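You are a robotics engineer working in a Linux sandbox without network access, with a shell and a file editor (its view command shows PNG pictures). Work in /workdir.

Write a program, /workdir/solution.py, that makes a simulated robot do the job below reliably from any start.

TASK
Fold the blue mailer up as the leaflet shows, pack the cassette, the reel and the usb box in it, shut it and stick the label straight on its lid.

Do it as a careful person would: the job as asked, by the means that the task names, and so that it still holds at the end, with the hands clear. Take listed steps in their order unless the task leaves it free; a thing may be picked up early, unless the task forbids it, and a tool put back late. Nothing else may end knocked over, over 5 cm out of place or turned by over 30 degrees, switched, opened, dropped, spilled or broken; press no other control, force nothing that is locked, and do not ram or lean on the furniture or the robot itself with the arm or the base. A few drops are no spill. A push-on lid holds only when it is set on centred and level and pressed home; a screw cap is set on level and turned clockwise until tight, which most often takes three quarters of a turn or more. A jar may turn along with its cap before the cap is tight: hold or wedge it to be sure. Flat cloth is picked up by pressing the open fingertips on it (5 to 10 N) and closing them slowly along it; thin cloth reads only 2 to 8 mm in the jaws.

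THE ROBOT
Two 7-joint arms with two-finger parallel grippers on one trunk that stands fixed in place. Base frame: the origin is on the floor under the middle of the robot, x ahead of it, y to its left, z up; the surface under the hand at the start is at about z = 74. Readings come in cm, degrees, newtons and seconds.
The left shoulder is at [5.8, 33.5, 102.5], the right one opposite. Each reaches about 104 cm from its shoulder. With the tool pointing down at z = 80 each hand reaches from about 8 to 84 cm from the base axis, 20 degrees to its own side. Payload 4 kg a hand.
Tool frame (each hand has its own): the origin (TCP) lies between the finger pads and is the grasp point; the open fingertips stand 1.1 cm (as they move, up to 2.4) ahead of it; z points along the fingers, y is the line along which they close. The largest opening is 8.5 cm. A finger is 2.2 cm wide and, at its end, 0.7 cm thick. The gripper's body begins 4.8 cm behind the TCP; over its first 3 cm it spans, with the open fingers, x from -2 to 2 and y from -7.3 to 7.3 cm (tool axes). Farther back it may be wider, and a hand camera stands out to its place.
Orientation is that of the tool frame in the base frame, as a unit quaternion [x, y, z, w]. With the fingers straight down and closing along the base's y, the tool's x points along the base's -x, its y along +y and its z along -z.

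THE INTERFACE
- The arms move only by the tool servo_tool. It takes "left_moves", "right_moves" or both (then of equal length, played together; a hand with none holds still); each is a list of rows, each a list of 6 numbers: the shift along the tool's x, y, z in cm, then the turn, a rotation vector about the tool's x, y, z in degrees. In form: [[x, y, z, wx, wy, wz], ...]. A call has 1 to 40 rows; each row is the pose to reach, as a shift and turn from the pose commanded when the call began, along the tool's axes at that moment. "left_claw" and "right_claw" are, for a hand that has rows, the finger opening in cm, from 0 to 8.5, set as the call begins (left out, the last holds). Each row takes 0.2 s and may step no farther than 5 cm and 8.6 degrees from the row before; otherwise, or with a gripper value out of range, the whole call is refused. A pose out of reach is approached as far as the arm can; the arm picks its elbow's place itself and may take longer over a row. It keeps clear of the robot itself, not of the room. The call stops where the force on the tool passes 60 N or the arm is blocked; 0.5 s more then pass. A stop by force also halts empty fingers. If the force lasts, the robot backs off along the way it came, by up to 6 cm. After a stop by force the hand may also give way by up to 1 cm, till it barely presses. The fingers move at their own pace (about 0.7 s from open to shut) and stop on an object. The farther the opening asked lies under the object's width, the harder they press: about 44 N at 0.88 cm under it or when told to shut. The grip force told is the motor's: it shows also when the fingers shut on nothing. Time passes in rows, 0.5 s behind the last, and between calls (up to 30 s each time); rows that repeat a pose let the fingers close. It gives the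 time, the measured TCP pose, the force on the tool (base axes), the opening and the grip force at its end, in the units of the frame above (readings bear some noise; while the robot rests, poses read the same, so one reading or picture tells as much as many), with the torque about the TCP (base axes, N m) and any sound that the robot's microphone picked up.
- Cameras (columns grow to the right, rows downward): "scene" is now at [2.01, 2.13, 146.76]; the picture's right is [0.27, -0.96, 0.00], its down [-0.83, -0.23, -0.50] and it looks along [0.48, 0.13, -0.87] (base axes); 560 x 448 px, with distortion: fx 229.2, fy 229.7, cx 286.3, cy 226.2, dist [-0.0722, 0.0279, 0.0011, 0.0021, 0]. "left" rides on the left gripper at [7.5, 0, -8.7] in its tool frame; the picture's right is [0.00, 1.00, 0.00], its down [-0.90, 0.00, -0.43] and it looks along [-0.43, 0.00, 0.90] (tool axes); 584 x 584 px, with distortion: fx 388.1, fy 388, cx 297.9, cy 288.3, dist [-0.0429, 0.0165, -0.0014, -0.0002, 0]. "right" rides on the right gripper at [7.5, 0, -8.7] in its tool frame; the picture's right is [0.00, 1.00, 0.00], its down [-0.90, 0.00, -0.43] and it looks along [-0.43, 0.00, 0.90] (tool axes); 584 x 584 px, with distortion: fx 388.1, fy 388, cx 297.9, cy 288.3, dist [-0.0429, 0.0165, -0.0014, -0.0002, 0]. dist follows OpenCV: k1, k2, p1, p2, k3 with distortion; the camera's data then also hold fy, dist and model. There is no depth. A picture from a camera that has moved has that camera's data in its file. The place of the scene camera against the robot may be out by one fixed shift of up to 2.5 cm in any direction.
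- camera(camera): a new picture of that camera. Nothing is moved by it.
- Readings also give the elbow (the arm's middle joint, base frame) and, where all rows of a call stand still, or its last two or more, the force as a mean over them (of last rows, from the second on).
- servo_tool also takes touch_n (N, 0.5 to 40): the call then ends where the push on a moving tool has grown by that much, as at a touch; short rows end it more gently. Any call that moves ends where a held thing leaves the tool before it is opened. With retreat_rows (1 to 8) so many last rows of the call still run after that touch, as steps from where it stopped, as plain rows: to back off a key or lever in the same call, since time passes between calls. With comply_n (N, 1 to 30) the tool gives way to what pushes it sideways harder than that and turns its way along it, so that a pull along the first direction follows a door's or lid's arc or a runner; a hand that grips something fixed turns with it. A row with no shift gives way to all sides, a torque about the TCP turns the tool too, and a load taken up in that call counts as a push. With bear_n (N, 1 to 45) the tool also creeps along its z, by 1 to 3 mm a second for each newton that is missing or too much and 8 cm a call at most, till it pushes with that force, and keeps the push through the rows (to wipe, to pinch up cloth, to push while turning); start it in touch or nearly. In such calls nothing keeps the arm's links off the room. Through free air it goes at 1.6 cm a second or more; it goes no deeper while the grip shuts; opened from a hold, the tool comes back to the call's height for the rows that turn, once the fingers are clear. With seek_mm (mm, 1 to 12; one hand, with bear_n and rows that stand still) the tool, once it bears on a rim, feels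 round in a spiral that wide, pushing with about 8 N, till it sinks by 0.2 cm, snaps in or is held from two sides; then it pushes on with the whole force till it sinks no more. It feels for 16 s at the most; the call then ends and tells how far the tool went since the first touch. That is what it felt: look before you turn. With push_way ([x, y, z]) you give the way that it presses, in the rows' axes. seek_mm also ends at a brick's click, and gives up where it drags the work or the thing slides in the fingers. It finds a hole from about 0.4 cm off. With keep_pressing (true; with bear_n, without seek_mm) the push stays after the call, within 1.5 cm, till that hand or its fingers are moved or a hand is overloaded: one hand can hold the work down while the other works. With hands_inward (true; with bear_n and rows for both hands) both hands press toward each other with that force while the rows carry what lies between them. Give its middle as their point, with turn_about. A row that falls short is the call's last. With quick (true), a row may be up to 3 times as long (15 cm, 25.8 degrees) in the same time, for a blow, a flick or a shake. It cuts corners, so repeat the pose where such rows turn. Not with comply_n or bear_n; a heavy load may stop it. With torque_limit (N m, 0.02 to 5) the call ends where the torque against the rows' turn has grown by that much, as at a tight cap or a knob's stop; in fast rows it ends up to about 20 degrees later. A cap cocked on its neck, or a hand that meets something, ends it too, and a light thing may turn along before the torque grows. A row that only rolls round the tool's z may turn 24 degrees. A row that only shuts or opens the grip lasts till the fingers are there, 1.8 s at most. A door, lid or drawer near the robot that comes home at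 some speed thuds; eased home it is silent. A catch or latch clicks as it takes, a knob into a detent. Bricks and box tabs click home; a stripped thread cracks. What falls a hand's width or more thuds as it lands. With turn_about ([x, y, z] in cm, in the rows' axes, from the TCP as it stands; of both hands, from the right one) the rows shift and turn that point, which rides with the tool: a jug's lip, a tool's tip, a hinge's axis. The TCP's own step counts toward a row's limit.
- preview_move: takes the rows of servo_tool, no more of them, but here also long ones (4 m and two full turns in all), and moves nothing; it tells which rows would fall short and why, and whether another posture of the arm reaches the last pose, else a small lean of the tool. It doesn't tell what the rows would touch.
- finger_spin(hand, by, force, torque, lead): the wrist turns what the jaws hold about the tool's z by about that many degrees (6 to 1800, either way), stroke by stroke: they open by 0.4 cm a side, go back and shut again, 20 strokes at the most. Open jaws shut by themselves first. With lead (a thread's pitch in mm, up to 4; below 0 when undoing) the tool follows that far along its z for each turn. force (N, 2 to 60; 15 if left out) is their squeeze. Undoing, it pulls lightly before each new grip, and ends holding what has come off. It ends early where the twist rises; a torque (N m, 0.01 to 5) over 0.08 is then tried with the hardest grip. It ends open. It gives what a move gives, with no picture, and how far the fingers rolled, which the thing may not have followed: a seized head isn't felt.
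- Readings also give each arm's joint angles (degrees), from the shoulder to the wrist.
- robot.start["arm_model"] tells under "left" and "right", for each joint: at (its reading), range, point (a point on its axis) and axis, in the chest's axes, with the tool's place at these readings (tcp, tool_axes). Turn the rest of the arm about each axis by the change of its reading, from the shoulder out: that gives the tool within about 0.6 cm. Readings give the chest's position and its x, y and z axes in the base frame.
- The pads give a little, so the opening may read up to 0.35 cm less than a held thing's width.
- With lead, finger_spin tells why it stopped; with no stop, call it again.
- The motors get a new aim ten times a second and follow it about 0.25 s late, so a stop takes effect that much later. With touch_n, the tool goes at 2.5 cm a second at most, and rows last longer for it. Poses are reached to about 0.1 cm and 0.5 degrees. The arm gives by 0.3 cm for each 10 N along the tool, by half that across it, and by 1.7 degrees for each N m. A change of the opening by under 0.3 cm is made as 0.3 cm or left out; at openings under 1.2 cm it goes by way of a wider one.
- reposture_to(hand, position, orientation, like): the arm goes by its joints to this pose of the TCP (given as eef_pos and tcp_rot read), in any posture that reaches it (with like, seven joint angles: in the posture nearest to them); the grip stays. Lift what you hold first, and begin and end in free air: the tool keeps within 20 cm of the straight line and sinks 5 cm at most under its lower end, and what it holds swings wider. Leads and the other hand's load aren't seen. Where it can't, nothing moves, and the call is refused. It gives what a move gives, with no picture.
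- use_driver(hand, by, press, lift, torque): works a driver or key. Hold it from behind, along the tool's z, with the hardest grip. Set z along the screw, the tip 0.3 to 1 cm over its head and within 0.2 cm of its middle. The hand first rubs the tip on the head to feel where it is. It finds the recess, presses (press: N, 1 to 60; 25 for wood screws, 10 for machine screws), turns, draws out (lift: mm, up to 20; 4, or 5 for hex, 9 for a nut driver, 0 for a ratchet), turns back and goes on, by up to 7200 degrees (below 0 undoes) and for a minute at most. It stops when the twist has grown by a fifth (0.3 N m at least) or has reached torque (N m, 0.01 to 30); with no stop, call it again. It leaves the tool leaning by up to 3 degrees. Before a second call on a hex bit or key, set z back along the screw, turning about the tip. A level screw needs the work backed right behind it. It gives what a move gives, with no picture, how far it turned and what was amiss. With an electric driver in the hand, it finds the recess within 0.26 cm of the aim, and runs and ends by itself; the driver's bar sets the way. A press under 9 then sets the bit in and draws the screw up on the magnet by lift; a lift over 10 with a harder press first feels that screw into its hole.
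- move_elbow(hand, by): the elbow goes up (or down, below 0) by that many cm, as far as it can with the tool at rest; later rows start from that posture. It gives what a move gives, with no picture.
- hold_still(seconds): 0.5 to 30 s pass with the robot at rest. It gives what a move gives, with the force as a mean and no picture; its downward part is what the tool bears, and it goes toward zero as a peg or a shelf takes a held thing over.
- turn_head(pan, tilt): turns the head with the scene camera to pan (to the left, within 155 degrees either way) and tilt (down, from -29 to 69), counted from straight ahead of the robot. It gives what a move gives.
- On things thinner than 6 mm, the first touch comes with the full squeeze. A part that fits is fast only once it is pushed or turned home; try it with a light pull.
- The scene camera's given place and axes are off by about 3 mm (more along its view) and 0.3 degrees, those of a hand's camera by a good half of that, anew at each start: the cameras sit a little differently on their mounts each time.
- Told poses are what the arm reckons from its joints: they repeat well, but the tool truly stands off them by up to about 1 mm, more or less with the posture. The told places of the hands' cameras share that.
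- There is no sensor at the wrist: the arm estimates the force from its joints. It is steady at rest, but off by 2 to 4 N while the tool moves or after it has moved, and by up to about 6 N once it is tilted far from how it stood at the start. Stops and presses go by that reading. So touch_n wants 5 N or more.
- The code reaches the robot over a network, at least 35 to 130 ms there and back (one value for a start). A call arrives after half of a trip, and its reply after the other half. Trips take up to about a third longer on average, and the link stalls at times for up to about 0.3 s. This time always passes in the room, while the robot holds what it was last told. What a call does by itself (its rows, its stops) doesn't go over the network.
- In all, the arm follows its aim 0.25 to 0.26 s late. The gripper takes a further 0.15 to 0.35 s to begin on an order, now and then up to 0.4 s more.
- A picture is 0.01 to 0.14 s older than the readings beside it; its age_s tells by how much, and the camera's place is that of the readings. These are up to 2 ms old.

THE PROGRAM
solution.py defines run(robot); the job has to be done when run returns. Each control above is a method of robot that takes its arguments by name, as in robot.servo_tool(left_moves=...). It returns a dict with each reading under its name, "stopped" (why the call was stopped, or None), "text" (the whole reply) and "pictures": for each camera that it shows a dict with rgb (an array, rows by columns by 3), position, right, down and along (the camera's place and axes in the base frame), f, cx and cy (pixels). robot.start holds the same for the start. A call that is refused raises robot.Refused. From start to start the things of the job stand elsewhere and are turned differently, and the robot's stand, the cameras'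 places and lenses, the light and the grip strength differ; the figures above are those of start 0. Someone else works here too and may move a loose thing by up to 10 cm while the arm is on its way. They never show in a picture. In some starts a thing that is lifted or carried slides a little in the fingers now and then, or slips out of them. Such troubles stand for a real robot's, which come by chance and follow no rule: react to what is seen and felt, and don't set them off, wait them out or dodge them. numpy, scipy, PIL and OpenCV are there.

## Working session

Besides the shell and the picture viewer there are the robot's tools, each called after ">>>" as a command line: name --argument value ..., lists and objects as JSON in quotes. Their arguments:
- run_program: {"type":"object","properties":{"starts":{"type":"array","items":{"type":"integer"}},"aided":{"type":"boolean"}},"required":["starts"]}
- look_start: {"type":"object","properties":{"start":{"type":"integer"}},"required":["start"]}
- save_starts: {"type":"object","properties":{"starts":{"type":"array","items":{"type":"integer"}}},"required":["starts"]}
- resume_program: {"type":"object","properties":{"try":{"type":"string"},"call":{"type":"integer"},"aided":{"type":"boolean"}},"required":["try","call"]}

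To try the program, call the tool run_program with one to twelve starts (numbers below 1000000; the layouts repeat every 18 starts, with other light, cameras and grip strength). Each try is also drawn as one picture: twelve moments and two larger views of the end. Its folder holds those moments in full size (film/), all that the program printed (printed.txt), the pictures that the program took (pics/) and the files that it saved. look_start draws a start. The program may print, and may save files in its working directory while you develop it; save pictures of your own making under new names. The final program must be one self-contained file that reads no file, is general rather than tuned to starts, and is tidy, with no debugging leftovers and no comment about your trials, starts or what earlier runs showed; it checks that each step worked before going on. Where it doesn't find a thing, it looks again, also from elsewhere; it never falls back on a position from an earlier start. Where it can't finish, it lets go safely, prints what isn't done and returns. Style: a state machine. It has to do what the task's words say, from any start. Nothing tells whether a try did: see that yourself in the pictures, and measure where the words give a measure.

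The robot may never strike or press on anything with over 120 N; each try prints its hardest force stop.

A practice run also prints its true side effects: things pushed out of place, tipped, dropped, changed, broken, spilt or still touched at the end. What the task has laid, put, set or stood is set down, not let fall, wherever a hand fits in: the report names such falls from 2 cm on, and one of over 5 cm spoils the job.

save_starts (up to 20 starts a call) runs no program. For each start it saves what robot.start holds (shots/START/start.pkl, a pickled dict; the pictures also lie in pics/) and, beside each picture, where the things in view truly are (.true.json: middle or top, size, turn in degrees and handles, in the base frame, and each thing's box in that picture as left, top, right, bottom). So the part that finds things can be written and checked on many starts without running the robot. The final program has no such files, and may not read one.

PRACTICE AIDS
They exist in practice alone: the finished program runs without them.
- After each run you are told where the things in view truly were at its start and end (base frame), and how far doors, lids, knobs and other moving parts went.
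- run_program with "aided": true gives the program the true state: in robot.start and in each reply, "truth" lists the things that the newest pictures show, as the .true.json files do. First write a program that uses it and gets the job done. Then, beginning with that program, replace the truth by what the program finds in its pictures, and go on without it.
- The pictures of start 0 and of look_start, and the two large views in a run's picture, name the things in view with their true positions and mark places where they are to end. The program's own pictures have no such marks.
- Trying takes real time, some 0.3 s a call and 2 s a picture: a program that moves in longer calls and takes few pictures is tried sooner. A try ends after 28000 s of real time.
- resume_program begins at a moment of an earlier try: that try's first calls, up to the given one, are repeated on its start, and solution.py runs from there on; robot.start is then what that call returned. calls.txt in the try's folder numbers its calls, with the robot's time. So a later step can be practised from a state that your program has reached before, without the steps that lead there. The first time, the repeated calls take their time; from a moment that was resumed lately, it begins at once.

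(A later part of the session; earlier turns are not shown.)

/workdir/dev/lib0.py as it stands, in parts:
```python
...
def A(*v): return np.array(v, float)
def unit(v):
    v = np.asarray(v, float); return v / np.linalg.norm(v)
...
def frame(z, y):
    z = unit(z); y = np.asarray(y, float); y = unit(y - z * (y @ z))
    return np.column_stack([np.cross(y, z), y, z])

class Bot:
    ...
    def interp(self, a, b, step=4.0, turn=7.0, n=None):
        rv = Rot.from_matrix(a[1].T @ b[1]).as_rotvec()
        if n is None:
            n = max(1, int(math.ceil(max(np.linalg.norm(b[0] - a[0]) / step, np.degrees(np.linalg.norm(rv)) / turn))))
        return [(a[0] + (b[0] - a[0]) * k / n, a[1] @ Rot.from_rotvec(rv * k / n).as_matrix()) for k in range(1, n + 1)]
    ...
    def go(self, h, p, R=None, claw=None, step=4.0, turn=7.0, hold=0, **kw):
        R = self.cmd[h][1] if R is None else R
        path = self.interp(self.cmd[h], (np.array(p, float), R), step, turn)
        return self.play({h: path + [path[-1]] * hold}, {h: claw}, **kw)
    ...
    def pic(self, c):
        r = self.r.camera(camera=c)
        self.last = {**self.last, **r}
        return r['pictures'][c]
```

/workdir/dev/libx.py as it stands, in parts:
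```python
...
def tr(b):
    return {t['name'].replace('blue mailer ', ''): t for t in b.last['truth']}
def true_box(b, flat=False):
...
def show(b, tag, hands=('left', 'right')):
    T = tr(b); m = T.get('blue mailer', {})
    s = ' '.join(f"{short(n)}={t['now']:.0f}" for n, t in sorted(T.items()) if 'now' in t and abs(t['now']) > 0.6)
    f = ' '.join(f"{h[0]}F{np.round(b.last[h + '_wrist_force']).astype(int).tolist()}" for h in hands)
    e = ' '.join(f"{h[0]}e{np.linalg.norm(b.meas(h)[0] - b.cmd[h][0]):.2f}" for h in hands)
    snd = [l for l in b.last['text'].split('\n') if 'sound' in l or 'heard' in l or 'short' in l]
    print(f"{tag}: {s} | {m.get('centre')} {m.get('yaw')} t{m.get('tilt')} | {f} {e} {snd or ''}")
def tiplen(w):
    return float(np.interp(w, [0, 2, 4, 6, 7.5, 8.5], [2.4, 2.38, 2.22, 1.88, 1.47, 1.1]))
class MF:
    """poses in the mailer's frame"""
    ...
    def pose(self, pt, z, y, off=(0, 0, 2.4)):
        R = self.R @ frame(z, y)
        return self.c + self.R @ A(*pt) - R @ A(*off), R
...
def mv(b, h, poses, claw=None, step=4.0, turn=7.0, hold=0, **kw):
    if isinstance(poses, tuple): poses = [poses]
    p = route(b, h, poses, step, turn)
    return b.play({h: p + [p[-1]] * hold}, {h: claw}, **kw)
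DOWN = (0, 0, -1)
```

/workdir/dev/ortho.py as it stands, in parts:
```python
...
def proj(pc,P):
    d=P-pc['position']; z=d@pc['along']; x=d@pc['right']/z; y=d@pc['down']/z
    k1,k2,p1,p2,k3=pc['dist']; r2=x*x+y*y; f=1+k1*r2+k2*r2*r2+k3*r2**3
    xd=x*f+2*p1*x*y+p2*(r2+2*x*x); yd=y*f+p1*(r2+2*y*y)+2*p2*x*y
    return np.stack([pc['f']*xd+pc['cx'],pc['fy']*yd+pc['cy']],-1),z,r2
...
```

>>> run_program --starts '[9]' --aided true

```text
start 9: the program ran to its end; ended at 91 s after 31 calls; force stops 0; side effects: tm mailer is still touched; picture: runs/007_start9/film.png
truly, at the start (base frame, cm): blue mailer middle [54.5, 2.5, 74.1], turned -79.0 degrees; cassette middle [50.2, -31.6, 74.8], turned -97.0 degrees; blue mailer inside top [54.9, 2.6, 74.3], turned -79.0 degrees; reel middle [59.3, -26.7, 74.8], turned -89.0 degrees; usb box middle [71.5, -25.0, 74.8], turned 121.0 degrees; label middle [44.3, 35.6, 81.5], turned -83.0 degrees; blue mailer left outer wall middle [52.1, 14.9, 74.1], turned to -0.0 degrees (shut 90.0, open 0.0); blue mailer left wall top middle [51.3, 18.4, 74.1], turned to 0.0 degrees (shut 90.0, open 0.0); blue mailer left back ear middle [60.9, 15.5, 74.1], turned to 0.0 degrees (shut 90.0, open 0.0); blue mailer left inner wall middle [50.7, 21.8, 74.1], turned to 0.0 degrees (shut 90.0, open 0.0); blue mailer left front ear middle [43.7, 12.1, 74.1], turned to -0.0 degrees (shut 90.0, open 0.0); blue mailer back wall middle [63.3, 4.3, 74.1], turned to -0.0 degrees (shut 90.0, open 0.0); blue mailer front wall middle [45.8, 0.8, 74.1], turned to 0.0 degrees (shut 90.0, open 0.0); blue mailer left lid wing middle [69.8, 16.4, 74.1], turned to 0.0 degrees (shut 90.0, open 0.0); label feeder middle [48.0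, 36.1, 77.7], turned -83.0 degrees; blue mailer lid middle [71.8, 6.0, 74.1], turned to -0.0 degrees (shut 90.0, open 0.0)
truly, at the end (base frame, cm): blue mailer middle [54.9, 2.4, 74.1], turned -78.0 degrees; cassette middle [50.2, -31.6, 74.8], turned -97.0 degrees; blue mailer inside top [55.3, 2.5, 74.3], turned -78.0 degrees; usb box middle [71.5, -25.0, 74.8], turned 121.0 degrees; label middle [44.3, 35.6, 81.5], turned -83.0 degrees; blue mailer front wall middle [46.3, 0.6, 74.2], turned to 0.4 degrees (shut 90.0, open 0.0); blue mailer back wall middle [63.7, 4.3, 74.1], turned to 0.0 degrees (shut 90.0, open 0.0); blue mailer right front ear middle [48.7, -10.6, 74.2], turned to 0.0 degrees (shut 90.0, open 0.0); blue mailer left outer wall middle [52.3, 14.8, 74.1], turned to 0.0 degrees (shut 90.0, open 0.0); blue mailer left back ear middle [61.1, 15.5, 74.2], turned to 0.0 degrees (shut 90.0, open 0.0); blue mailer right outer wall middle [57.5, -9.9, 74.2], turned to 0.0 degrees (shut 90.0, open 0.0); blue mailer right back ear middle [65.9, -7.0, 74.2], turned to 0.0 degrees (shut 90.0, open 0.0); blue mailer left front ear middle [44.0, 11.9, 74.2], turned to 0.0 degrees (shut 90.0, open 0.0); blue mailer lid middle [72.2, 6.1, 74.1], turned to -0.0 degrees (shut 90.0, open 0.0); blue mailer left wall top middle [51.6, 18.3, 74.2], turned to -0.0 degrees (shut 90.0, open 0.0); blue mailer right wall top middle [58.3, -13.4, 74.2], turned to -0.0 degrees (shut 90.0, open 0.0)
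truly, parts that move: blue mailer left outer wall turns from 90 (shut) to 0 (open) degrees: -0 at the start, -0 to -0 on the way, 0 at the end; blue mailer left wall top turns from 90 (shut) to 0 (open) degrees: 0 at the start, 0 to 0 on the way, -0 at the end; blue mailer left back ear turns from 90 (shut) to 0 (open) degrees: 0 at the start, 0 to 0 on the way, 0 at the end; blue mailer left inner wall turns from 90 (shut) to 0 (open) degrees: 0 at the start, 0 to 0 on the way, 0 at the end; blue mailer left front ear turns from 90 (shut) to 0 (open) degrees: -0 at the start, -0 to -0 on the way, 0 at the end; blue mailer back wall turns from 90 (shut) to 0 (open) degrees: -0 at the start, -0 to -0 on the way, 0 at the end; blue mailer front wall turns from 90 (shut) to 0 (open) degrees: 0 at the start, 0 to 2.8 on the way, 0.4 at the end; blue mailer left lid wing turns from 90 (shut) to 0 (open) degrees: 0 at the start, 0 to 0 on the way, 0 at the end
[54.53833751  2.5251053  74.        ] [ 0.19619797 -0.98056431 -0.        ]
hold:  | [54.6, 2.5, 74.1] -79.0 t0 | lF[-3, 2, 15] rF[1, -1, 0] le1.02 re0.08 
[23.8, 70.7, 3.4, 42.6, -16.2, 87.5, -29.6]
push:  | [54.7, 2.5, 74.1] -79.0 t0 | lF[-1, 0, 13] rF[-7, -2, 1] le1.01 re0.30 
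arc 5: FW=3 | [54.8, 2.5, 74.1] -78.0 t0 | lF[0, -1, 13] rF[-6, -1, -2] le1.03 re0.41 
arc 10:  | [54.9, 2.5, 74.1] -78.0 t0 | lF[1, -1, 12] rF[0, 0, -1] le1.05 re0.09 
arc 15:  | [54.9, 2.5, 74.1] -78.0 t0 | lF[1, -1, 12] rF[1, 0, -1] le1.05 re0.05 
arc 20:  | [54.9, 2.5, 74.1] -78.0 t0 | lF[1, -1, 12] rF[0, 1, 1] le1.05 re0.07 
arc 30:  | [54.9, 2.5, 74.1] -78.0 t0 | lF[1, -1, 12] rF[0, -2, 0] le1.05 re0.10 
arc 40:  | [54.9, 2.5, 74.1] -78.0 t0 | lF[1, -1, 12] rF[1, -1, 0] le1.05 re0.04 
arc 50:  | [54.9, 2.5, 74.1] -78.0 t0 | lF[1, 0, 12] rF[0, -3, 1] le1.05 re0.01 
  back 10:  | [54.9, 2.4, 74.1] -78.0 t0 | lF[1, -1, 12] rF[1, 0, 2] le1.05 re0.06 
arc 70:  | [54.9, 2.4, 74.1] -78.0 t0 | lF[1, 0, 12] rF[-1, -2, 2] le1.05 re0.06 
  back 20:  | [54.9, 2.4, 74.1] -78.0 t0 | lF[1, -1, 12] rF[0, -1, 1] le1.05 re0.06 
arc 90:  | [54.9, 2.4, 74.1] -78.0 t0 | lF[1, -1, 12] rF[-2, -4, 4] le1.05 re0.03 
  back 40:  | [54.9, 2.4, 74.1] -78.0 t0 | lF[1, -1, 12] rF[1, -1, 2] le1.05 re0.04 
arc 110:  | [54.9, 2.4, 74.1] -78.0 t0 | lF[1, -1, 12] rF[-2, -4, 3] le1.05 re0.05 
  back 60:  | [54.9, 2.4, 74.1] -78.0 t0 | lF[1, 0, 12] rF[0, -3, 1] le1.05 re0.09 
arc 125:  | [54.9, 2.4, 74.1] -78.0 t0 | lF[1, 0, 12] rF[-1, -4, 3] le1.04 re0.07 
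  back 75:  | [54.9, 2.4, 74.1] -78.0 t0 | lF[1, 0, 12] rF[1, -3, 1] le1.04 re0.03 
arc 140:  | [54.9, 2.4, 74.1] -78.0 t0 | lF[1, 0, 12] rF[-1, -3, 6] le1.04 re0.10 
  back 90:  | [54.9, 2.4, 74.1] -78.0 t0 | lF[1, -1, 12] rF[0, -4, 2] le1.04 re0.05 
wait:  | [54.9, 2.4, 74.1] -78.0 t0 | lF[1, 0, 12] rF[0, -5, 2] le1.03 re0.04 
wait:  | [54.9, 2.4, 74.1] -78.0 t0 | lF[1, 0, 12] rF[0, -4, 2] le1.03 re0.04 
wait:  | [54.9, 2.4, 74.1] -78.0 t0 | lF[1, 0, 12] rF[0, -4, 2] le1.03 re0.04 
[41.0, 54.7, -24.2, 131.5, 129.6, 72.0, 11.9] real 165.20938515663147
```

```bash
cd /workdir; head -8 runs/007_start9/printed.txt | cut -c1-300
```

```text
[54.53833751  2.5251053  74.        ] [ 0.19619797 -0.98056431 -0.        ]
hold:  | [54.6, 2.5, 74.1] -79.0 t0 | lF[-3, 2, 15] rF[1, -1, 0] le1.02 re0.08 
[23.8, 70.7, 3.4, 42.6, -16.2, 87.5, -29.6]
push:  | [54.7, 2.5, 74.1] -79.0 t0 | lF[-1, 0, 13] rF[-7, -2, 1] le1.01 re0.30 
arc 5: FW=3 | [54.8, 2.5, 74.1] -78.0 t0 | lF[0, -1, 13] rF[-6, -1, -2] le1.03 re0.41 
arc 10:  | [54.9, 2.5, 74.1] -78.0 t0 | lF[1, -1, 12] rF[0, 0, -1] le1.05 re0.09 
arc 15:  | [54.9, 2.5, 74.1] -78.0 t0 | lF[1, -1, 12] rF[1, 0, -1] le1.05 re0.05 
arc 20:  | [54.9, 2.5, 74.1] -78.0 t0 | lF[1, -1, 12] rF[0, 1, 1] le1.05 re0.07 
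```

```bash
cd /workdir/dev; cat > e3.py <<'EOF'
def run(robot):
    t0 = time.time()
    b = Bot(robot)
    M = MF(*true_box(b, True)); print(M.c, M.R[:, 0])
    zl = unit(A(0, -0.45, -1))
    hold = lambda z: M.pose((-1, 3.0, z), zl, (1, 0, 0), (1.1, 0, 1.1))
    b.go('right', A(36, -15, 95), claw=0); b.pic('right')
    mv(b, 'left', [M.pose((-5, 0, 22), DOWN, (0, -1, 0)), hold(15), hold(1.5)], claw=8.5)
    mv(b, 'left', hold(-1.7), step=0.7, hold=1); show(b, f'hold')
    X = 2.5
    def tip(y, z, lean=0):
        a = math.radians(lean)
        return M.pose((X, y, z), (0, math.sin(a), -math.cos(a)), (-1, 0, 0), (-1.1, 0, 2.4))
    def arc(th, L, lean, dz=0):
        t = math.radians(th)
        return tip(-5.65 - L * math.cos(t) - 0.15 * math.sin(t), 0.15 + L * math.sin(t) - 0.15 * math.cos(t) + dz, lean)
    mv(b, 'right', [tip(-13, 8), tip(-13, 1)], claw=0)
    mv(b, 'right', [tip(-13, 0.0), tip(-12.3, 0.0), tip(-11.2, 0.0)], step=0.5, hold=1); show(b, 'push')
    for ths in ((1, 2, 4, 7, 10), (14, 19, 25), (32, 39, 46)):
        mv(b, 'right', [arc(th, 5.5, 0) for th in ths]); show(b, f'arc {ths[-1]}')
        if tr(b)['front wall']['now'] < 3: return
    b.pic('right')
    mv(b, 'right', arc(46, 8, 0)); show(b, 'released')
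    b.last = robot.hold_still(seconds=2); show(b, 'wait')
    print(b.last['right_joint angles'], 'real', time.time() - t0)
EOF
cat lib0.py libx.py e3.py > ../solution.py
```

```text
(no output)
```

>>> run_program --starts '[9]' --aided true

```text
start 9: the program ran to its end; ended at 18 s after 9 calls; force stops 0; side effects: tm mailer is still touched; picture: runs/008_start9/film.png
truly, at the start (base frame, cm): blue mailer middle [54.5, 2.5, 74.1], turned -79.0 degrees; cassette middle [50.2, -31.6, 74.8], turned -97.0 degrees; blue mailer inside top [54.9, 2.6, 74.3], turned -79.0 degrees; reel middle [59.3, -26.7, 74.8], turned -89.0 degrees; usb box middle [71.5, -25.0, 74.8], turned 121.0 degrees; label middle [44.3, 35.6, 81.5], turned -83.0 degrees; blue mailer left outer wall middle [52.1, 14.9, 74.1], turned to -0.0 degrees (shut 90.0, open 0.0); blue mailer left wall top middle [51.3, 18.4, 74.1], turned to 0.0 degrees (shut 90.0, open 0.0); blue mailer left back ear middle [60.9, 15.5, 74.1], turned to 0.0 degrees (shut 90.0, open 0.0); blue mailer left inner wall middle [50.7, 21.8, 74.1], turned to 0.0 degrees (shut 90.0, open 0.0); blue mailer left front ear middle [43.7, 12.1, 74.1], turned to -0.0 degrees (shut 90.0, open 0.0); blue mailer back wall middle [63.3, 4.3, 74.1], turned to -0.0 degrees (shut 90.0, open 0.0); blue mailer front wall middle [45.8, 0.8, 74.1], turned to 0.0 degrees (shut 90.0, open 0.0); blue mailer left lid wing middle [69.8, 16.4, 74.1], turned to 0.0 degrees (shut 90.0, open 0.0); label feeder middle [48.0, 36.1, 77.7], turned -83.0 degrees; blue mailer lid middle [71.8, 6.0, 74.1], turned to -0.0 degrees (shut 90.0, open 0.0)
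truly, at the end (base frame, cm): blue mailer middle [55.1, 2.4, 74.1], turned -78.0 degrees; cassette middle [50.2, -31.6, 74.8], turned -97.0 degrees; blue mailer inside top [55.5, 2.5, 74.3], turned -78.0 degrees; reel middle [59.3, -26.7, 74.8], turned -89.0 degrees; usb box middle [71.5, -25.0, 74.8], turned 121.0 degrees; label middle [44.3, 35.6, 81.5], turned -83.0 degrees; blue mailer front wall middle [46.4, 0.6, 74.2], turned to 0.1 degrees (shut 90.0, open 0.0); blue mailer back wall middle [63.8, 4.2, 74.1], turned to -0.0 degrees (shut 90.0, open 0.0); blue mailer right front ear middle [48.9, -10.7, 74.2], turned to 0.1 degrees (shut 90.0, open 0.0); blue mailer left outer wall middle [52.5, 14.7, 74.2], turned to 0.0 degrees (shut 90.0, open 0.0); blue mailer left back ear middle [61.3, 15.5, 74.2], turned to 0.0 degrees (shut 90.0, open 0.0); blue mailer right outer wall middle [57.7, -9.9, 74.2], turned to 0.1 degrees (shut 90.0, open 0.0); blue mailer right back ear middle [66.0, -7.1, 74.2], turned to 0.1 degrees (shut 90.0, open 0.0); blue mailer left front ear middle [44.1, 11.8, 74.2], turned to 0.0 degrees (shut 90.0, open 0.0); blue mailer lid middle [72.4, 6.0, 74.1], turned to 0.0 degrees (shut 90.0, open 0.0); blue mailer left wall top middle [51.8, 18.2, 74.2], turned to 0.0 degrees (shut 90.0, open 0.0)
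truly, parts that move: blue mailer left outer wall turns from 90 (shut) to 0 (open) degrees: -0 at the start, -0 to -0 on the way, 0 at the end; blue mailer left wall top turns from 90 (shut) to 0 (open) degrees: 0 at the start, 0 to 0 on the way, 0 at the end; blue mailer left back ear turns from 90 (shut) to 0 (open) degrees: 0 at the start, 0 to 0 on the way, 0 at the end; blue mailer left inner wall turns from 90 (shut) to 0 (open) degrees: 0 at the start, 0 to 0 on the way, 0 at the end; blue mailer left front ear turns from 90 (shut) to 0 (open) degrees: -0 at the start, -0 to -0 on the way, 0 at the end; blue mailer back wall turns from 90 (shut) to 0 (open) degrees: -0 at the start, -0 to -0 on the way, -0 at the end; blue mailer front wall turns from 90 (shut) to 0 (open) degrees: 0 at the start, 0 to 6.5 on the way, 0.1 at the end; blue mailer left lid wing turns from 90 (shut) to 0 (open) degrees: 0 at the start, 0 to 0 on the way, 0 at the end
[54.53833751  2.5251053  74.        ] [ 0.19619797 -0.98056431 -0.        ]
hold:  | [54.6, 2.5, 74.1] -79.0 t0 | lF[-8, 6, 30] rF[2, -2, 0] le1.88 re0.12 
push:  | [55.0, 2.4, 74.1] -78.0 t0 | lF[-4, 1, 27] rF[-10, -3, 1] le1.88 re0.54 
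arc 10: FW=6 | [55.1, 2.4, 74.1] -78.0 t0 | lF[-2, 0, 27] rF[-8, -2, -2] le1.90 re0.54 
arc 25:  | [55.1, 2.4, 74.1] -78.0 t0 | lF[-2, 0, 27] rF[0, 0, -2] le1.90 re0.07
```

```bash
cd /workdir; cat > dev/topview.py <<'EOF'
import pickle, numpy as np, cv2, sys
sys.path.insert(0,'/workdir/dev')
from ortho import proj
ims=[]
for s in range(18):
    pc=pickle.load(open(f'shots/{s}/start.pkl','rb'))['pictures']['scene']
    S=3
    Y,X=np.meshgrid(np.arange(70*S,-65*S,-1)/S,np.arange(100*S,10*S,-1)/S)
    uv,z,r2=proj(pc,np.stack([X,Y,X*0+74],-1)); uv=uv.astype(np.float32)
    im=cv2.remap(pc['rgb'],uv[...,0],uv[...,1],cv2.INTER_LINEAR)[...,::-1].copy()
    for x in range(20,100,10):
        cv2.line(im,(0,(100-x)*S),(6,(100-x)*S),(0,0,255)); cv2.putText(im,str(x),(7,(100-x)*S+4),0,0.35,(0,0,255))
    for y in range(-60,70,20):
        cv2.line(im,((70-y)*S,262),((70-y)*S,270),(0,0,255)); cv2.putText(im,str(y),((70-y)*S-8,258),0,0.35,(0,0,255))
    cv2.putText(im,str(s),(370,20),0,0.7,(0,255,255),2)
    ims.append(im)
ims+= [ims[0]*0]*2
cv2.imwrite('pics/top.png',np.vstack([np.hstack(ims[i:i+4]) for i in range(0,20,4)]))
EOF
python3 dev/topview.py; python3 -m pip list 2>/dev/null | head -30; which gcc g++ cc; python3 -c "import matplotlib" ; python3 -c "import mujoco"; python3 -c "import numba"
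```

```text
which: no gcc in (/usr/local/sbin:/usr/local/bin:/usr/sbin:/usr/bin:/sbin:/bin)
which: no g++ in (/usr/local/sbin:/usr/local/bin:/usr/sbin:/usr/bin:/sbin:/bin)
which: no cc in (/usr/local/sbin:/usr/local/bin:/usr/sbin:/usr/bin:/sbin:/bin)
Traceback (most recent call last):
  File "<string>", line 1, in <module>
    import matplotlib
ModuleNotFoundError: No module named 'matplotlib'
Traceback (most recent call last):
  File "<string>", line 1, in <module>
    import numba
ModuleNotFoundError: No module named 'numba'
```

View /workdir/pics/top.png

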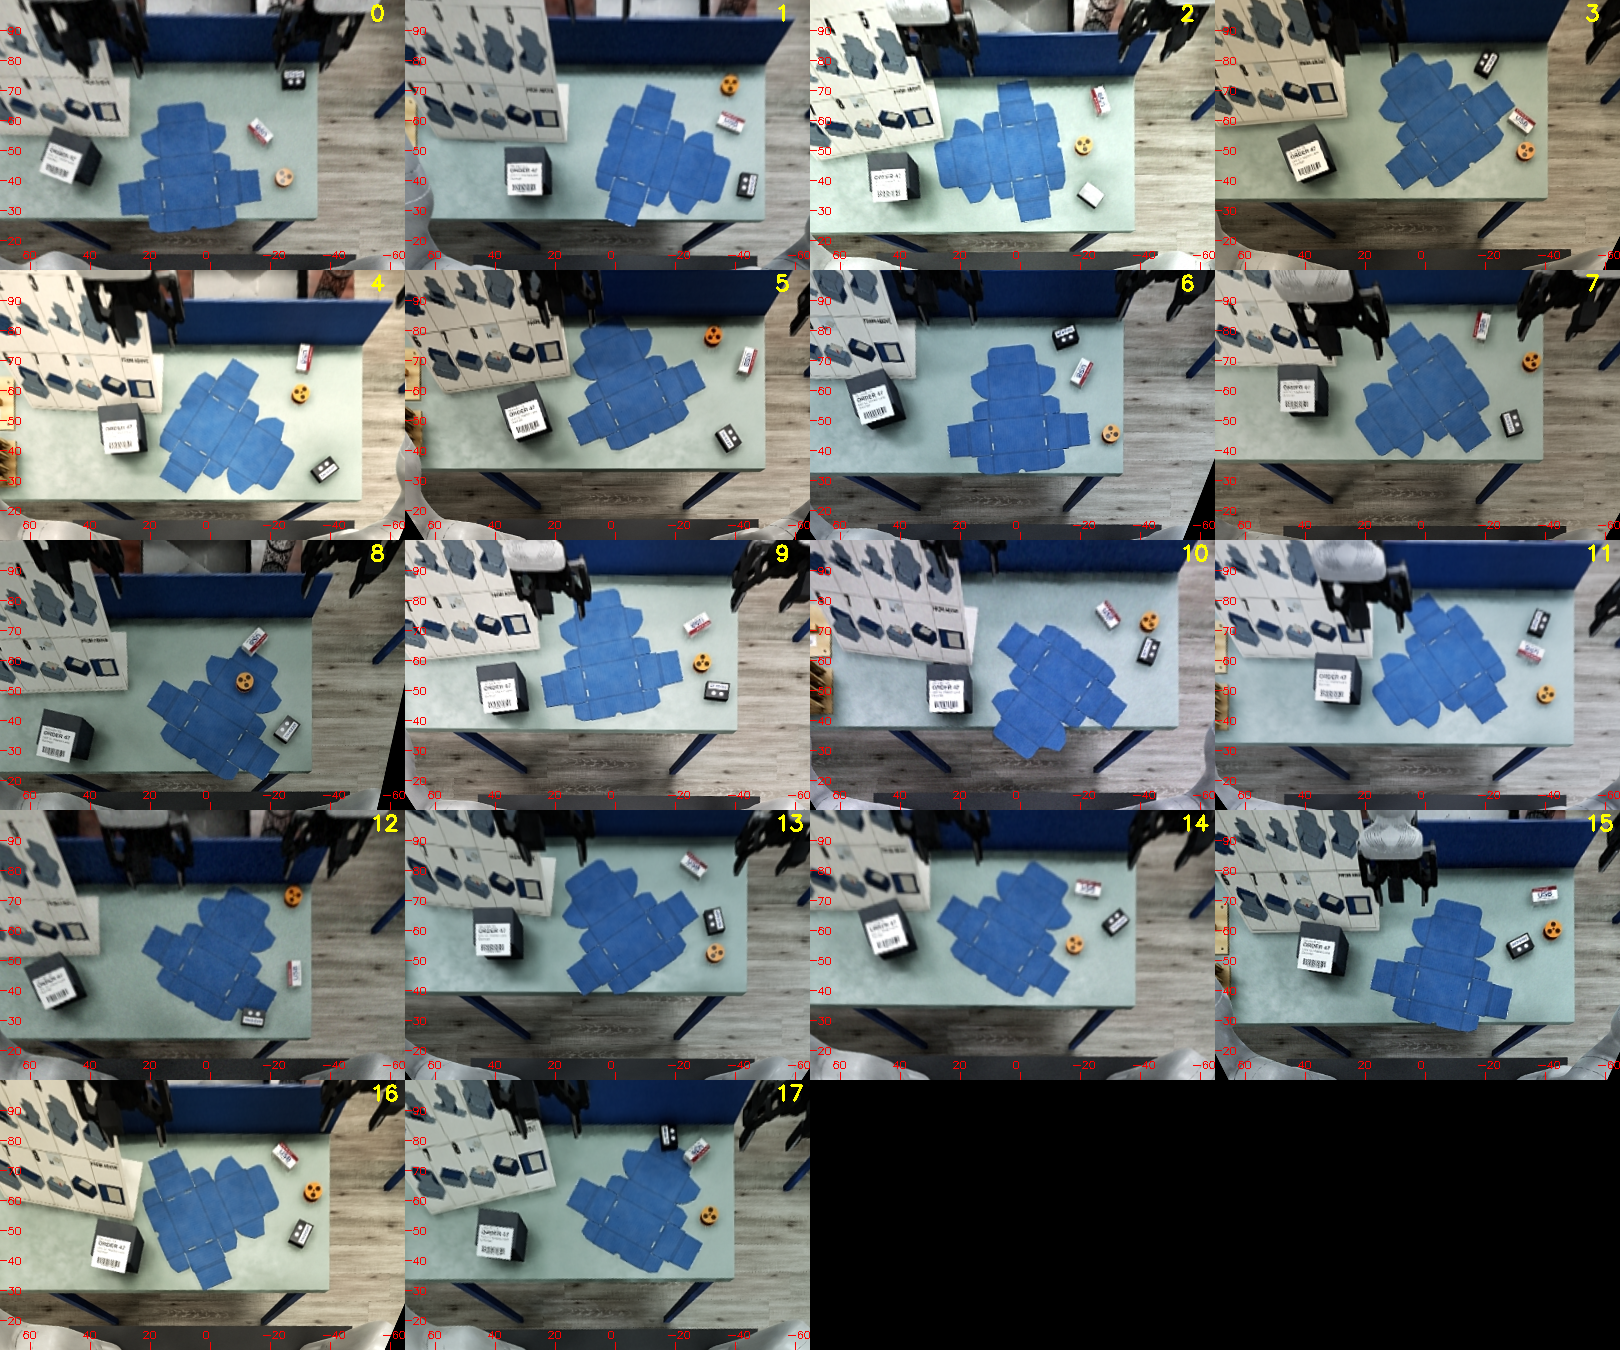

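```bash
cd /workdir/dev; cat > e4.py <<'EOF'
def run(robot):
    t0 = time.time()
    b = Bot(robot)
    M = MF(*true_box(b, True)); print(M.c, M.R[:, 0])
    b.go('right', A(36, -25, 95), claw=0); b.pic('right')
    zl = unit(A(0, -0.35, -1))
    hold = lambda M, z: M.pose((-1, 3.0, z), zl, (1, 0, 0), (1.1, 0, 1.1))
    mv(b, 'left', [M.pose((-5, 0, 22), DOWN, (0, -1, 0)), hold(M, 15), hold(M, 1.5)], claw=8.5)
    mv(b, 'left', hold(M, -0.4), step=0.7, hold=1); show(b, f'hold')
    G = MF(A(39.2, 0, 74), Rot.from_euler('z', -90, degrees=True).as_matrix())
    mv(b, 'left', hold(G, -0.4), step=2, hold=1); show(b, f'dragged')
    mv(b, 'left', hold(G, -1.0), step=2, hold=1); show(b, f'pressed')
    print(b.last['left_joint angles'])
    M = MF(*true_box(b, True)); print(M.c, M.R[:, 0])
    X = 3.5
    def tip(y, z, lean=0):
        a = math.radians(lean)
        return M.pose((X, y, z), (0, math.sin(a), -math.cos(a)), (-1, 0, 0), (-1.1, 0, 2.4))
    def arc(th, L, lean):
        t = math.radians(th)
        return tip(-5.65 - L * math.cos(t) - 0.15 * math.sin(t), 0.15 + L * math.sin(t) - 0.15 * math.cos(t), lean)
    mv(b, 'right', [tip(-14, 6, 20), tip(-13, -2, 25), tip(-11.2, -2, 25)], hold=1); show(b, 'under')
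    mv(b, 'right', [tip(-10.8, -1, 25), tip(-10.5, 0.5, 25)], step=0.5, hold=2); show(b, 'up')
    mv(b, 'right', [arc(20, 4.8, 25), arc(30, 4.8, 25)], step=0.5, hold=2); show(b, 'up')
    print(b.last['right_joint angles'])
    if tr(b)['front wall']['now'] < 10: return
    cur = 30
    for th in (50, 90, 110, 130):
        le = lambda a: min(50, max(25, a - 45))
        mv(b, 'right', [arc(a, 4.8, le(a)) for a in np.arange(cur + 10, th + 0.1, 10)], hold=2); show(b, f'arc {th}')
        print('   ', b.last['right_wrist_force'], b.last['right_torque'])
        cur = max(th - 60, 0)
        mv(b, 'right', [arc(a, 4.8, le(a)) for a in np.arange(th - 10, cur - 0.1, -10)], hold=2); show(b, f'  back {cur}')
        print('   ', b.last['right_wrist_force'], b.last['right_torque'])
    for k in range(2):
        b.last = robot.hold_still(seconds=4); show(b, 'wait')
    print(b.last['right_joint angles'], 'real', time.time() - t0)
EOF
cat lib0.py libx.py e4.py > ../solution.py
```

```text
(no output)
```

>>> run_program --starts '[9]' --aided true

```text
start 9: the program ran to its end; ended at 51 s after 20 calls; force stops 0; side effects: tm mailer is still touched; tm mailer front is still touched; picture: runs/009_start9/film.png
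truly, at the start (base frame, cm): blue mailer middle [54.5, 2.5, 74.1], turned -79.0 degrees; cassette middle [50.2, -31.6, 74.8], turned -97.0 degrees; blue mailer inside top [54.9, 2.6, 74.3], turned -79.0 degrees; reel middle [59.3, -26.7, 74.8], turned -89.0 degrees; usb box middle [71.5, -25.0, 74.8], turned 121.0 degrees; label middle [44.3, 35.6, 81.5], turned -83.0 degrees; blue mailer left outer wall middle [52.1, 14.9, 74.1], turned to -0.0 degrees (shut 90.0, open 0.0); blue mailer left wall top middle [51.3, 18.4, 74.1], turned to 0.0 degrees (shut 90.0, open 0.0); blue mailer left back ear middle [60.9, 15.5, 74.1], turned to 0.0 degrees (shut 90.0, open 0.0); blue mailer left inner wall middle [50.7, 21.8, 74.1], turned to 0.0 degrees (shut 90.0, open 0.0); blue mailer left front ear middle [43.7, 12.1, 74.1], turned to -0.0 degrees (shut 90.0, open 0.0); blue mailer back wall middle [63.3, 4.3, 74.1], turned to -0.0 degrees (shut 90.0, open 0.0); blue mailer front wall middle [45.8, 0.8, 74.1], turned to 0.0 degrees (shut 90.0, open 0.0); blue mailer left lid wing middle [69.8, 16.4, 74.1], turned to 0.0 degrees (shut 90.0, open 0.0); label feeder middle [48.0, 36.1, 77.7], turned -83.0 degrees; blue mailer lid middle [71.8, 6.0, 74.1], turned to -0.0 degrees (shut 90.0, open 0.0)
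truly, at the end (base frame, cm): blue mailer middle [42.1, -0.1, 74.1], turned -83.0 degrees; blue mailer inside top [42.5, -0.1, 74.3], turned -83.0 degrees; reel middle [59.3, -26.7, 74.8], turned -89.0 degrees; usb box middle [71.5, -25.0, 74.8], turned 121.0 degrees; label middle [44.3, 35.6, 81.5], turned -83.0 degrees; blue mailer front wall middle [35.4, -1.0, 77.1], turned to 68.5 degrees (shut 90.0, open 0.0); blue mailer right front ear middle [36.9, -12.4, 77.0], turned to 0.1 degrees (shut 90.0, open 0.0); blue mailer back wall middle [51.0, 1.0, 74.1], turned to 0.0 degrees (shut 90.0, open 0.0); blue mailer left outer wall middle [40.5, 12.3, 74.2], turned to 0.0 degrees (shut 90.0, open 0.0); blue mailer left front ear middle [33.9, 10.4, 77.0], turned to 0.1 degrees (shut 90.0, open 0.0); blue mailer right outer wall middle [43.7, -12.6, 74.2], turned to 0.0 degrees (shut 90.0, open 0.0); blue mailer left back ear middle [49.3, 12.4, 74.2], turned to 0.1 degrees (shut 90.0, open 0.0); blue mailer left wall top middle [40.1, 15.9, 74.2], turned to -0.0 degrees (shut 90.0, open 0.0); blue mailer right back ear middle [52.3, -10.4, 74.2], turned to 0.2 degrees (shut 90.0, open 0.0); blue mailer right wall top middle [44.2, -16.2, 74.2], turned to -0.0 degrees (shut 90.0, open 0.0); blue mailer lid middle [59.6, 2.1, 74.1], turned to -0.0 degrees (shut 90.0, open 0.0)
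truly, parts that move: blue mailer left outer wall turns from 90 (shut) to 0 (open) degrees: -0 at the start, -0 to -0 on the way, 0 at the end; blue mailer left wall top turns from 90 (shut) to 0 (open) degrees: 0 at the start, 0 to 0 on the way, -0 at the end; blue mailer left back ear turns from 90 (shut) to 0 (open) degrees: 0 at the start, 0 to 0.1 on the way, 0.1 at the end; blue mailer left inner wall turns from 90 (shut) to 0 (open) degrees: 0 at the start, 0 to 0 on the way, 0 at the end; blue mailer left front ear turns from 90 (shut) to 0 (open) degrees: -0 at the start, -0 to 0.1 on the way, 0.1 at the end; blue mailer back wall turns from 90 (shut) to 0 (open) degrees: -0 at the start, -0 to -0 on the way, 0 at the end; blue mailer front wall turns from 90 (shut) to 0 (open) degrees: 0 at the start, 0 to 127.2 on the way, 68.5 at the end; blue mailer left lid wing turns from 90 (shut) to 0 (open) degrees: 0 at the start, 0 to 0 on the way, 0 at the end
[54.53833751  2.5251053  74.        ] [ 0.19619797 -0.98056431 -0.        ]
hold:  | [54.6, 2.5, 74.1] -79.0 t0 | lF[-3, 0, 9] rF[1, -1, 0] le0.62 re0.07 
dragged:  | [42.0, -0.1, 74.1] -83.0 t0 | lF[3, -2, 6] rF[1, -1, 0] le0.45 re0.06 
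pressed:  | [42.0, -0.1, 74.1] -83.0 t0 | lF[0, 1, 18] rF[1, -1, 0] le0.96 re0.07 
[36.3, 53.8, 2.5, 82.3, -14.4, 60.4, -25.6]
[42.01818182 -0.1        74.        ] [ 0.12021434 -0.99274796 -0.        ]
under: FW=1 | [42.0, -0.1, 74.1] -83.0 t0 | lF[0, 1, 18] rF[-4, -1, 1] le0.96 re0.07 
up: FW=22 | [42.1, -0.1, 74.1] -83.0 t0 | lF[0, 0, 18] rF[-4, -3, -5] le0.98 re0.27 
up: FW=38 | [42.1, -0.1, 74.1] -83.0 t0 | lF[0, 0, 18] rF[-4, -2, -2] le0.98 re0.17 
[41.2, 40.4, -34.0, 135.5, 96.9, 42.9, 27.7]
arc 50: FW=53 | [42.1, -0.1, 74.1] -83.0 t0 | lF[0, 0, 18] rF[-3, -3, -3] le0.98 re0.13 
    [-3.4, -3.0, -3.4] [0.22, -0.13, 0.0]
  back 0: FW=24 | [42.1, -0.1, 74.1] -83.0 t0 | lF[0, 0, 18] rF[0, -2, 2] le0.98 re0.07 
    [0.3, -1.7, 2.0] [0.33, 0.23, 0.44]
arc 90: FW=88 | [42.1, -0.1, 74.1] -83.0 t0 | lF[1, 0, 18] rF[-4, -5, 2] le0.98 re0.08 
    [-3.9, -4.7, 2.2] [0.27, 0.33, 0.42]
  back 30: FW=43 | [42.1, -0.1, 74.1] -83.0 t0 | lF[0, 0, 18] rF[0, -2, 2] le0.98 re0.06 
    [0.4, -1.7, 2.2] [0.11, 0.39, 0.16]
arc 110: FW=107 | [42.1, -0.1, 74.1] -83.0 t0 | lF[1, 0, 18] rF[-4, -4, 2] le0.99 re0.13 
    [-4.5, -4.2, 2.2] [0.26, 0.21, 0.21]
  back 50: FW=54 | [42.1, -0.1, 74.1] -83.0 t0 | lF[1, 0, 18] rF[1, -1, 1] le0.99 re0.10 
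    [0.7, -1.2, 0.9] [0.26, 0.43, -0.04]
arc 130: FW=127 | [42.1, -0.1, 74.1] -83.0 t0 | lF[1, 0, 18] rF[-4, -2, 5] le0.99 re0.15 
    [-4.1, -2.1, 4.9] [0.04, 0.34, 0.4]
  back 70: FW=68 | [42.1, -0.1, 74.1] -83.0 t0 | lF[1, 0, 18] rF[1, -1, 0] le0.99 re0.08 
    [1.1, -1.1, 0.5] [0.27, 0.35, 0.1]
wait: FW=68 | [42.1, -0.1, 74.1] -83.0 t0 | lF[1, 0, 18] rF[2, -2, 0] le0.99 re0.09 
wait: FW=68 | [42.1, -0.1, 74.1] -83.0 t0 | lF[1, 0, 18] rF[2, -2, 0] le0.99 re0.09 
[36.3, 36.8, -35.2, 132.1, 90.0, 40.8, 39.7] real 102.28936576843262
```

```bash
cd /workdir; head -8 runs/009_start9/printed.txt | cut -c1-300
```

```text
[54.53833751  2.5251053  74.        ] [ 0.19619797 -0.98056431 -0.        ]
hold:  | [54.6, 2.5, 74.1] -79.0 t0 | lF[-3, 0, 9] rF[1, -1, 0] le0.62 re0.07 
dragged:  | [42.0, -0.1, 74.1] -83.0 t0 | lF[3, -2, 6] rF[1, -1, 0] le0.45 re0.06 
pressed:  | [42.0, -0.1, 74.1] -83.0 t0 | lF[0, 1, 18] rF[1, -1, 0] le0.96 re0.07 
[36.3, 53.8, 2.5, 82.3, -14.4, 60.4, -25.6]
[42.01818182 -0.1        74.        ] [ 0.12021434 -0.99274796 -0.        ]
under: FW=1 | [42.0, -0.1, 74.1] -83.0 t0 | lF[0, 1, 18] rF[-4, -1, 1] le0.96 re0.07 
up: FW=22 | [42.1, -0.1, 74.1] -83.0 t0 | lF[0, 0, 18] rF[-4, -3, -5] le0.98 re0.27 
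```

```bash
cd /workdir/dev; cat >> libx.py <<'EOF'
def support(R, n, w=0.0):
    """fingertip corner (tool frame) that lies farthest along n (n, R in the same frame)"""
    d = R.T @ n
    return A(1.1 * np.clip(d[0] * 8, -1, 1), (w / 2 + 0.7) * np.clip(d[1] * 8, -1, 1), tiplen(w))
EOF
cat > e5.py <<'EOF'
def run(robot):
    t0 = time.time()
    b = Bot(robot)
    M = MF(*true_box(b))
    X = 3.5
    def arc(th, L=4.8):
        t = math.radians(th); a = math.radians(np.interp(th, [0, 70, 100, 130, 180], [25, 25, 45, 45, 25]))
        R = frame((0, math.sin(a), -math.cos(a)), (-1, 0, 0))
        n = A(0, math.sin(t), math.cos(t))
        pt = A(X, -5.65 - L * math.cos(t), 0.15 + L * math.sin(t)) - 0.15 * n
        return M.pose(pt, R[:, 2], R[:, 1], support(R, n))
    def sweep(a, c): mv(b, 'right', [arc(x) for x in np.linspace(a, c, int(abs(c - a) / 8) + 2)[1:]], hold=1)
    sweep(70, 45); show(b, 'free')
    sweep(45, 130); show(b, 'at 130')
    b.last = robot.hold_still(seconds=8); show(b, 'held')
    sweep(130, 50); show(b, 'free')
    sweep(50, 150); show(b, 'at 150'); print(b.last['right_wrist_force'])
    sweep(150, 60); show(b, 'free')
    sweep(60, 172); show(b, 'at 172'); print(b.last['right_wrist_force'])
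    sweep(172, 65); show(b, 'free')
    for k in range(2):
        b.last = robot.hold_still(seconds=4); show(b, 'wait')
    print(b.last['right_joint angles'], 'real', time.time() - t0)
EOF
cat lib0.py libx.py e5.py > ../solution.py
```

```text
(no output)
```

>>> resume_program --try "009_start9" --call 18 --aided true

```text
start 9: the program ran to its end; ended at 81 s after 10 calls; force stops 1, the hardest at 67 N; side effects: tm mailer is still touched; picture: runs/010_start9/film.png
truly, at the start (base frame, cm): blue mailer middle [54.5, 2.5, 74.1], turned -79.0 degrees; cassette middle [50.2, -31.6, 74.8], turned -97.0 degrees; blue mailer inside top [54.9, 2.6, 74.3], turned -79.0 degrees; reel middle [59.3, -26.7, 74.8], turned -89.0 degrees; usb box middle [71.5, -25.0, 74.8], turned 121.0 degrees; label middle [44.3, 35.6, 81.5], turned -83.0 degrees; blue mailer left outer wall middle [52.1, 14.9, 74.1], turned to -0.0 degrees (shut 90.0, open 0.0); blue mailer left wall top middle [51.3, 18.4, 74.1], turned to 0.0 degrees (shut 90.0, open 0.0); blue mailer left back ear middle [60.9, 15.5, 74.1], turned to 0.0 degrees (shut 90.0, open 0.0); blue mailer left inner wall middle [50.7, 21.8, 74.1], turned to 0.0 degrees (shut 90.0, open 0.0); blue mailer left front ear middle [43.7, 12.1, 74.1], turned to -0.0 degrees (shut 90.0, open 0.0); blue mailer back wall middle [63.3, 4.3, 74.1], turned to -0.0 degrees (shut 90.0, open 0.0); blue mailer front wall middle [45.8, 0.8, 74.1], turned to 0.0 degrees (shut 90.0, open 0.0); blue mailer left lid wing middle [69.8, 16.4, 74.1], turned to 0.0 degrees (shut 90.0, open 0.0); label feeder middle [48.0, 36.1, 77.7], turned -83.0 degrees; blue mailer lid middle [71.8, 6.0, 74.1], turned to -0.0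 degrees (shut 90.0, open 0.0)
truly, at the end (base frame, cm): blue mailer middle [43.8, 0.2, 74.1], turned -81.0 degrees; blue mailer inside top [44.2, 0.3, 74.3], turned -81.0 degrees; reel middle [59.3, -26.7, 74.8], turned -89.0 degrees; usb box middle [71.5, -25.0, 74.8], turned 121.0 degrees; label middle [44.3, 35.6, 81.5], turned -83.0 degrees; blue mailer front wall middle [37.6, -0.7, 77.3], turned to 78.4 degrees (shut 90.0, open 0.0); blue mailer back wall middle [52.7, 1.6, 74.2], turned to 0.0 degrees (shut 90.0, open 0.0); blue mailer right front ear middle [39.3, -12.1, 77.2], turned to -1.3 degrees (shut 90.0, open 0.0); blue mailer left outer wall middle [42.0, 12.7, 74.1], turned to -0.0 degrees (shut 90.0, open 0.0); blue mailer left front ear middle [35.9, 10.7, 77.2], turned to -1.3 degrees (shut 90.0, open 0.0); blue mailer right outer wall middle [45.7, -12.2, 74.2], turned to 0.0 degrees (shut 90.0, open 0.0); blue mailer left back ear middle [50.8, 12.9, 74.2], turned to 0.1 degrees (shut 90.0, open 0.0); blue mailer left wall top middle [41.4, 16.2, 74.2], turned to 0.0 degrees (shut 90.0, open 0.0); blue mailer right back ear middle [54.2, -9.8, 74.2], turned to 0.2 degrees (shut 90.0, open 0.0); blue mailer right wall top middle [46.3, -15.8, 74.2], turned to 0.0 degrees (shut 90.0, open 0.0); blue mailer lid middle [61.3, 2.9, 74.2], turned to -0.0 degrees (shut 90.0, open 0.0)
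truly, parts that move: blue mailer left outer wall turns from 90 (shut) to 0 (open) degrees: -0 at the start, -0 to -0 on the way, -0 at the end; blue mailer left wall top turns from 90 (shut) to 0 (open) degrees: 0 at the start, 0 to 0 on the way, 0 at the end; blue mailer left back ear turns from 90 (shut) to 0 (open) degrees: 0 at the start, 0 to 0.1 on the way, 0.1 at the end; blue mailer left inner wall turns from 90 (shut) to 0 (open) degrees: 0 at the start, 0 to 0 on the way, 0 at the end; blue mailer left front ear turns from 90 (shut) to 0 (open) degrees: -0 at the start, -1.3 to 0.1 on the way, -1.3 at the end; blue mailer back wall turns from 90 (shut) to 0 (open) degrees: -0 at the start, -0 to -0 on the way, 0 at the end; blue mailer front wall turns from 90 (shut) to 0 (open) degrees: 0 at the start, 0 to 134.5 on the way, 78.4 at the end; blue mailer left lid wing turns from 90 (shut) to 0 (open) degrees: 0 at the start, 0 to 0 on the way, 0 at the end
free: FW=64 | [42.1, -0.1, 74.1] -83.0 t0 | lF[1, 0, 18] rF[1, -2, 1] le0.00 re0.08 
at 130: FW=129 | [42.1, -0.1, 74.1] -83.0 t0 | lF[1, 0, 18] rF[-4, -2, 2] le0.00 re0.09 
held: FW=129 | [42.1, -0.2, 74.1] -83.0 t0 | lF[1, 0, 18] rF[-4, -2, 2] le0.00 re0.09 
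free: FW=76 | [42.1, -0.2, 74.1] -83.0 t0 | lF[1, 0, 18] rF[1, -1, 2] le0.00 re0.10 
at 150: FW=134 | [43.1, 0.1, 74.1] -82.0 t0 | lF[12, 1, 14] rF[-24, -9, 9] le0.95 re1.04 
[-23.6, -8.9, 9.3]
free: FW=78 | [42.8, -0.1, 74.1] -82.0 t0 | lF[6, 1, 16] rF[1, -1, 0] le0.42 re0.12 
STOP stopped in row 16 (right hand): the force on the tool passed its limit at 67 N (the readings are from after the stop); the commanded pose is now the measured one []
at 172: FW=132 | [43.9, 0.2, 74.1] -81.0 t0 | lF[0, -2, 4] rF[-2, -3, 5] le1.41 re0.00 
[-2.5, -2.9, 5.0]
free: FW=78 LFE=-1 RFE=-1 | [43.9, 0.2, 74.1] -81.0 t0 | lF[1, 0, 4] rF[1, -1, 1] le1.54 re0.16 
wait: FW=78 LFE=-1 RFE=-1 | [43.9, 0.2, 74.1] -81.0 t0 | lF[1, 0, 4] rF[1, -1, 1] le1.54 re0.15 
wait: FW=78 LFE=-1 RFE=-1 | [43.8, 0.2, 74.1] -81.0 t0 | lF[1, 0, 4] rF[1, -1, 1] le1.54 re0.15 
[37.8, 36.5, -33.5, 133.1, 92.3, 39.7, 37.3] real 83.89090347290039
```

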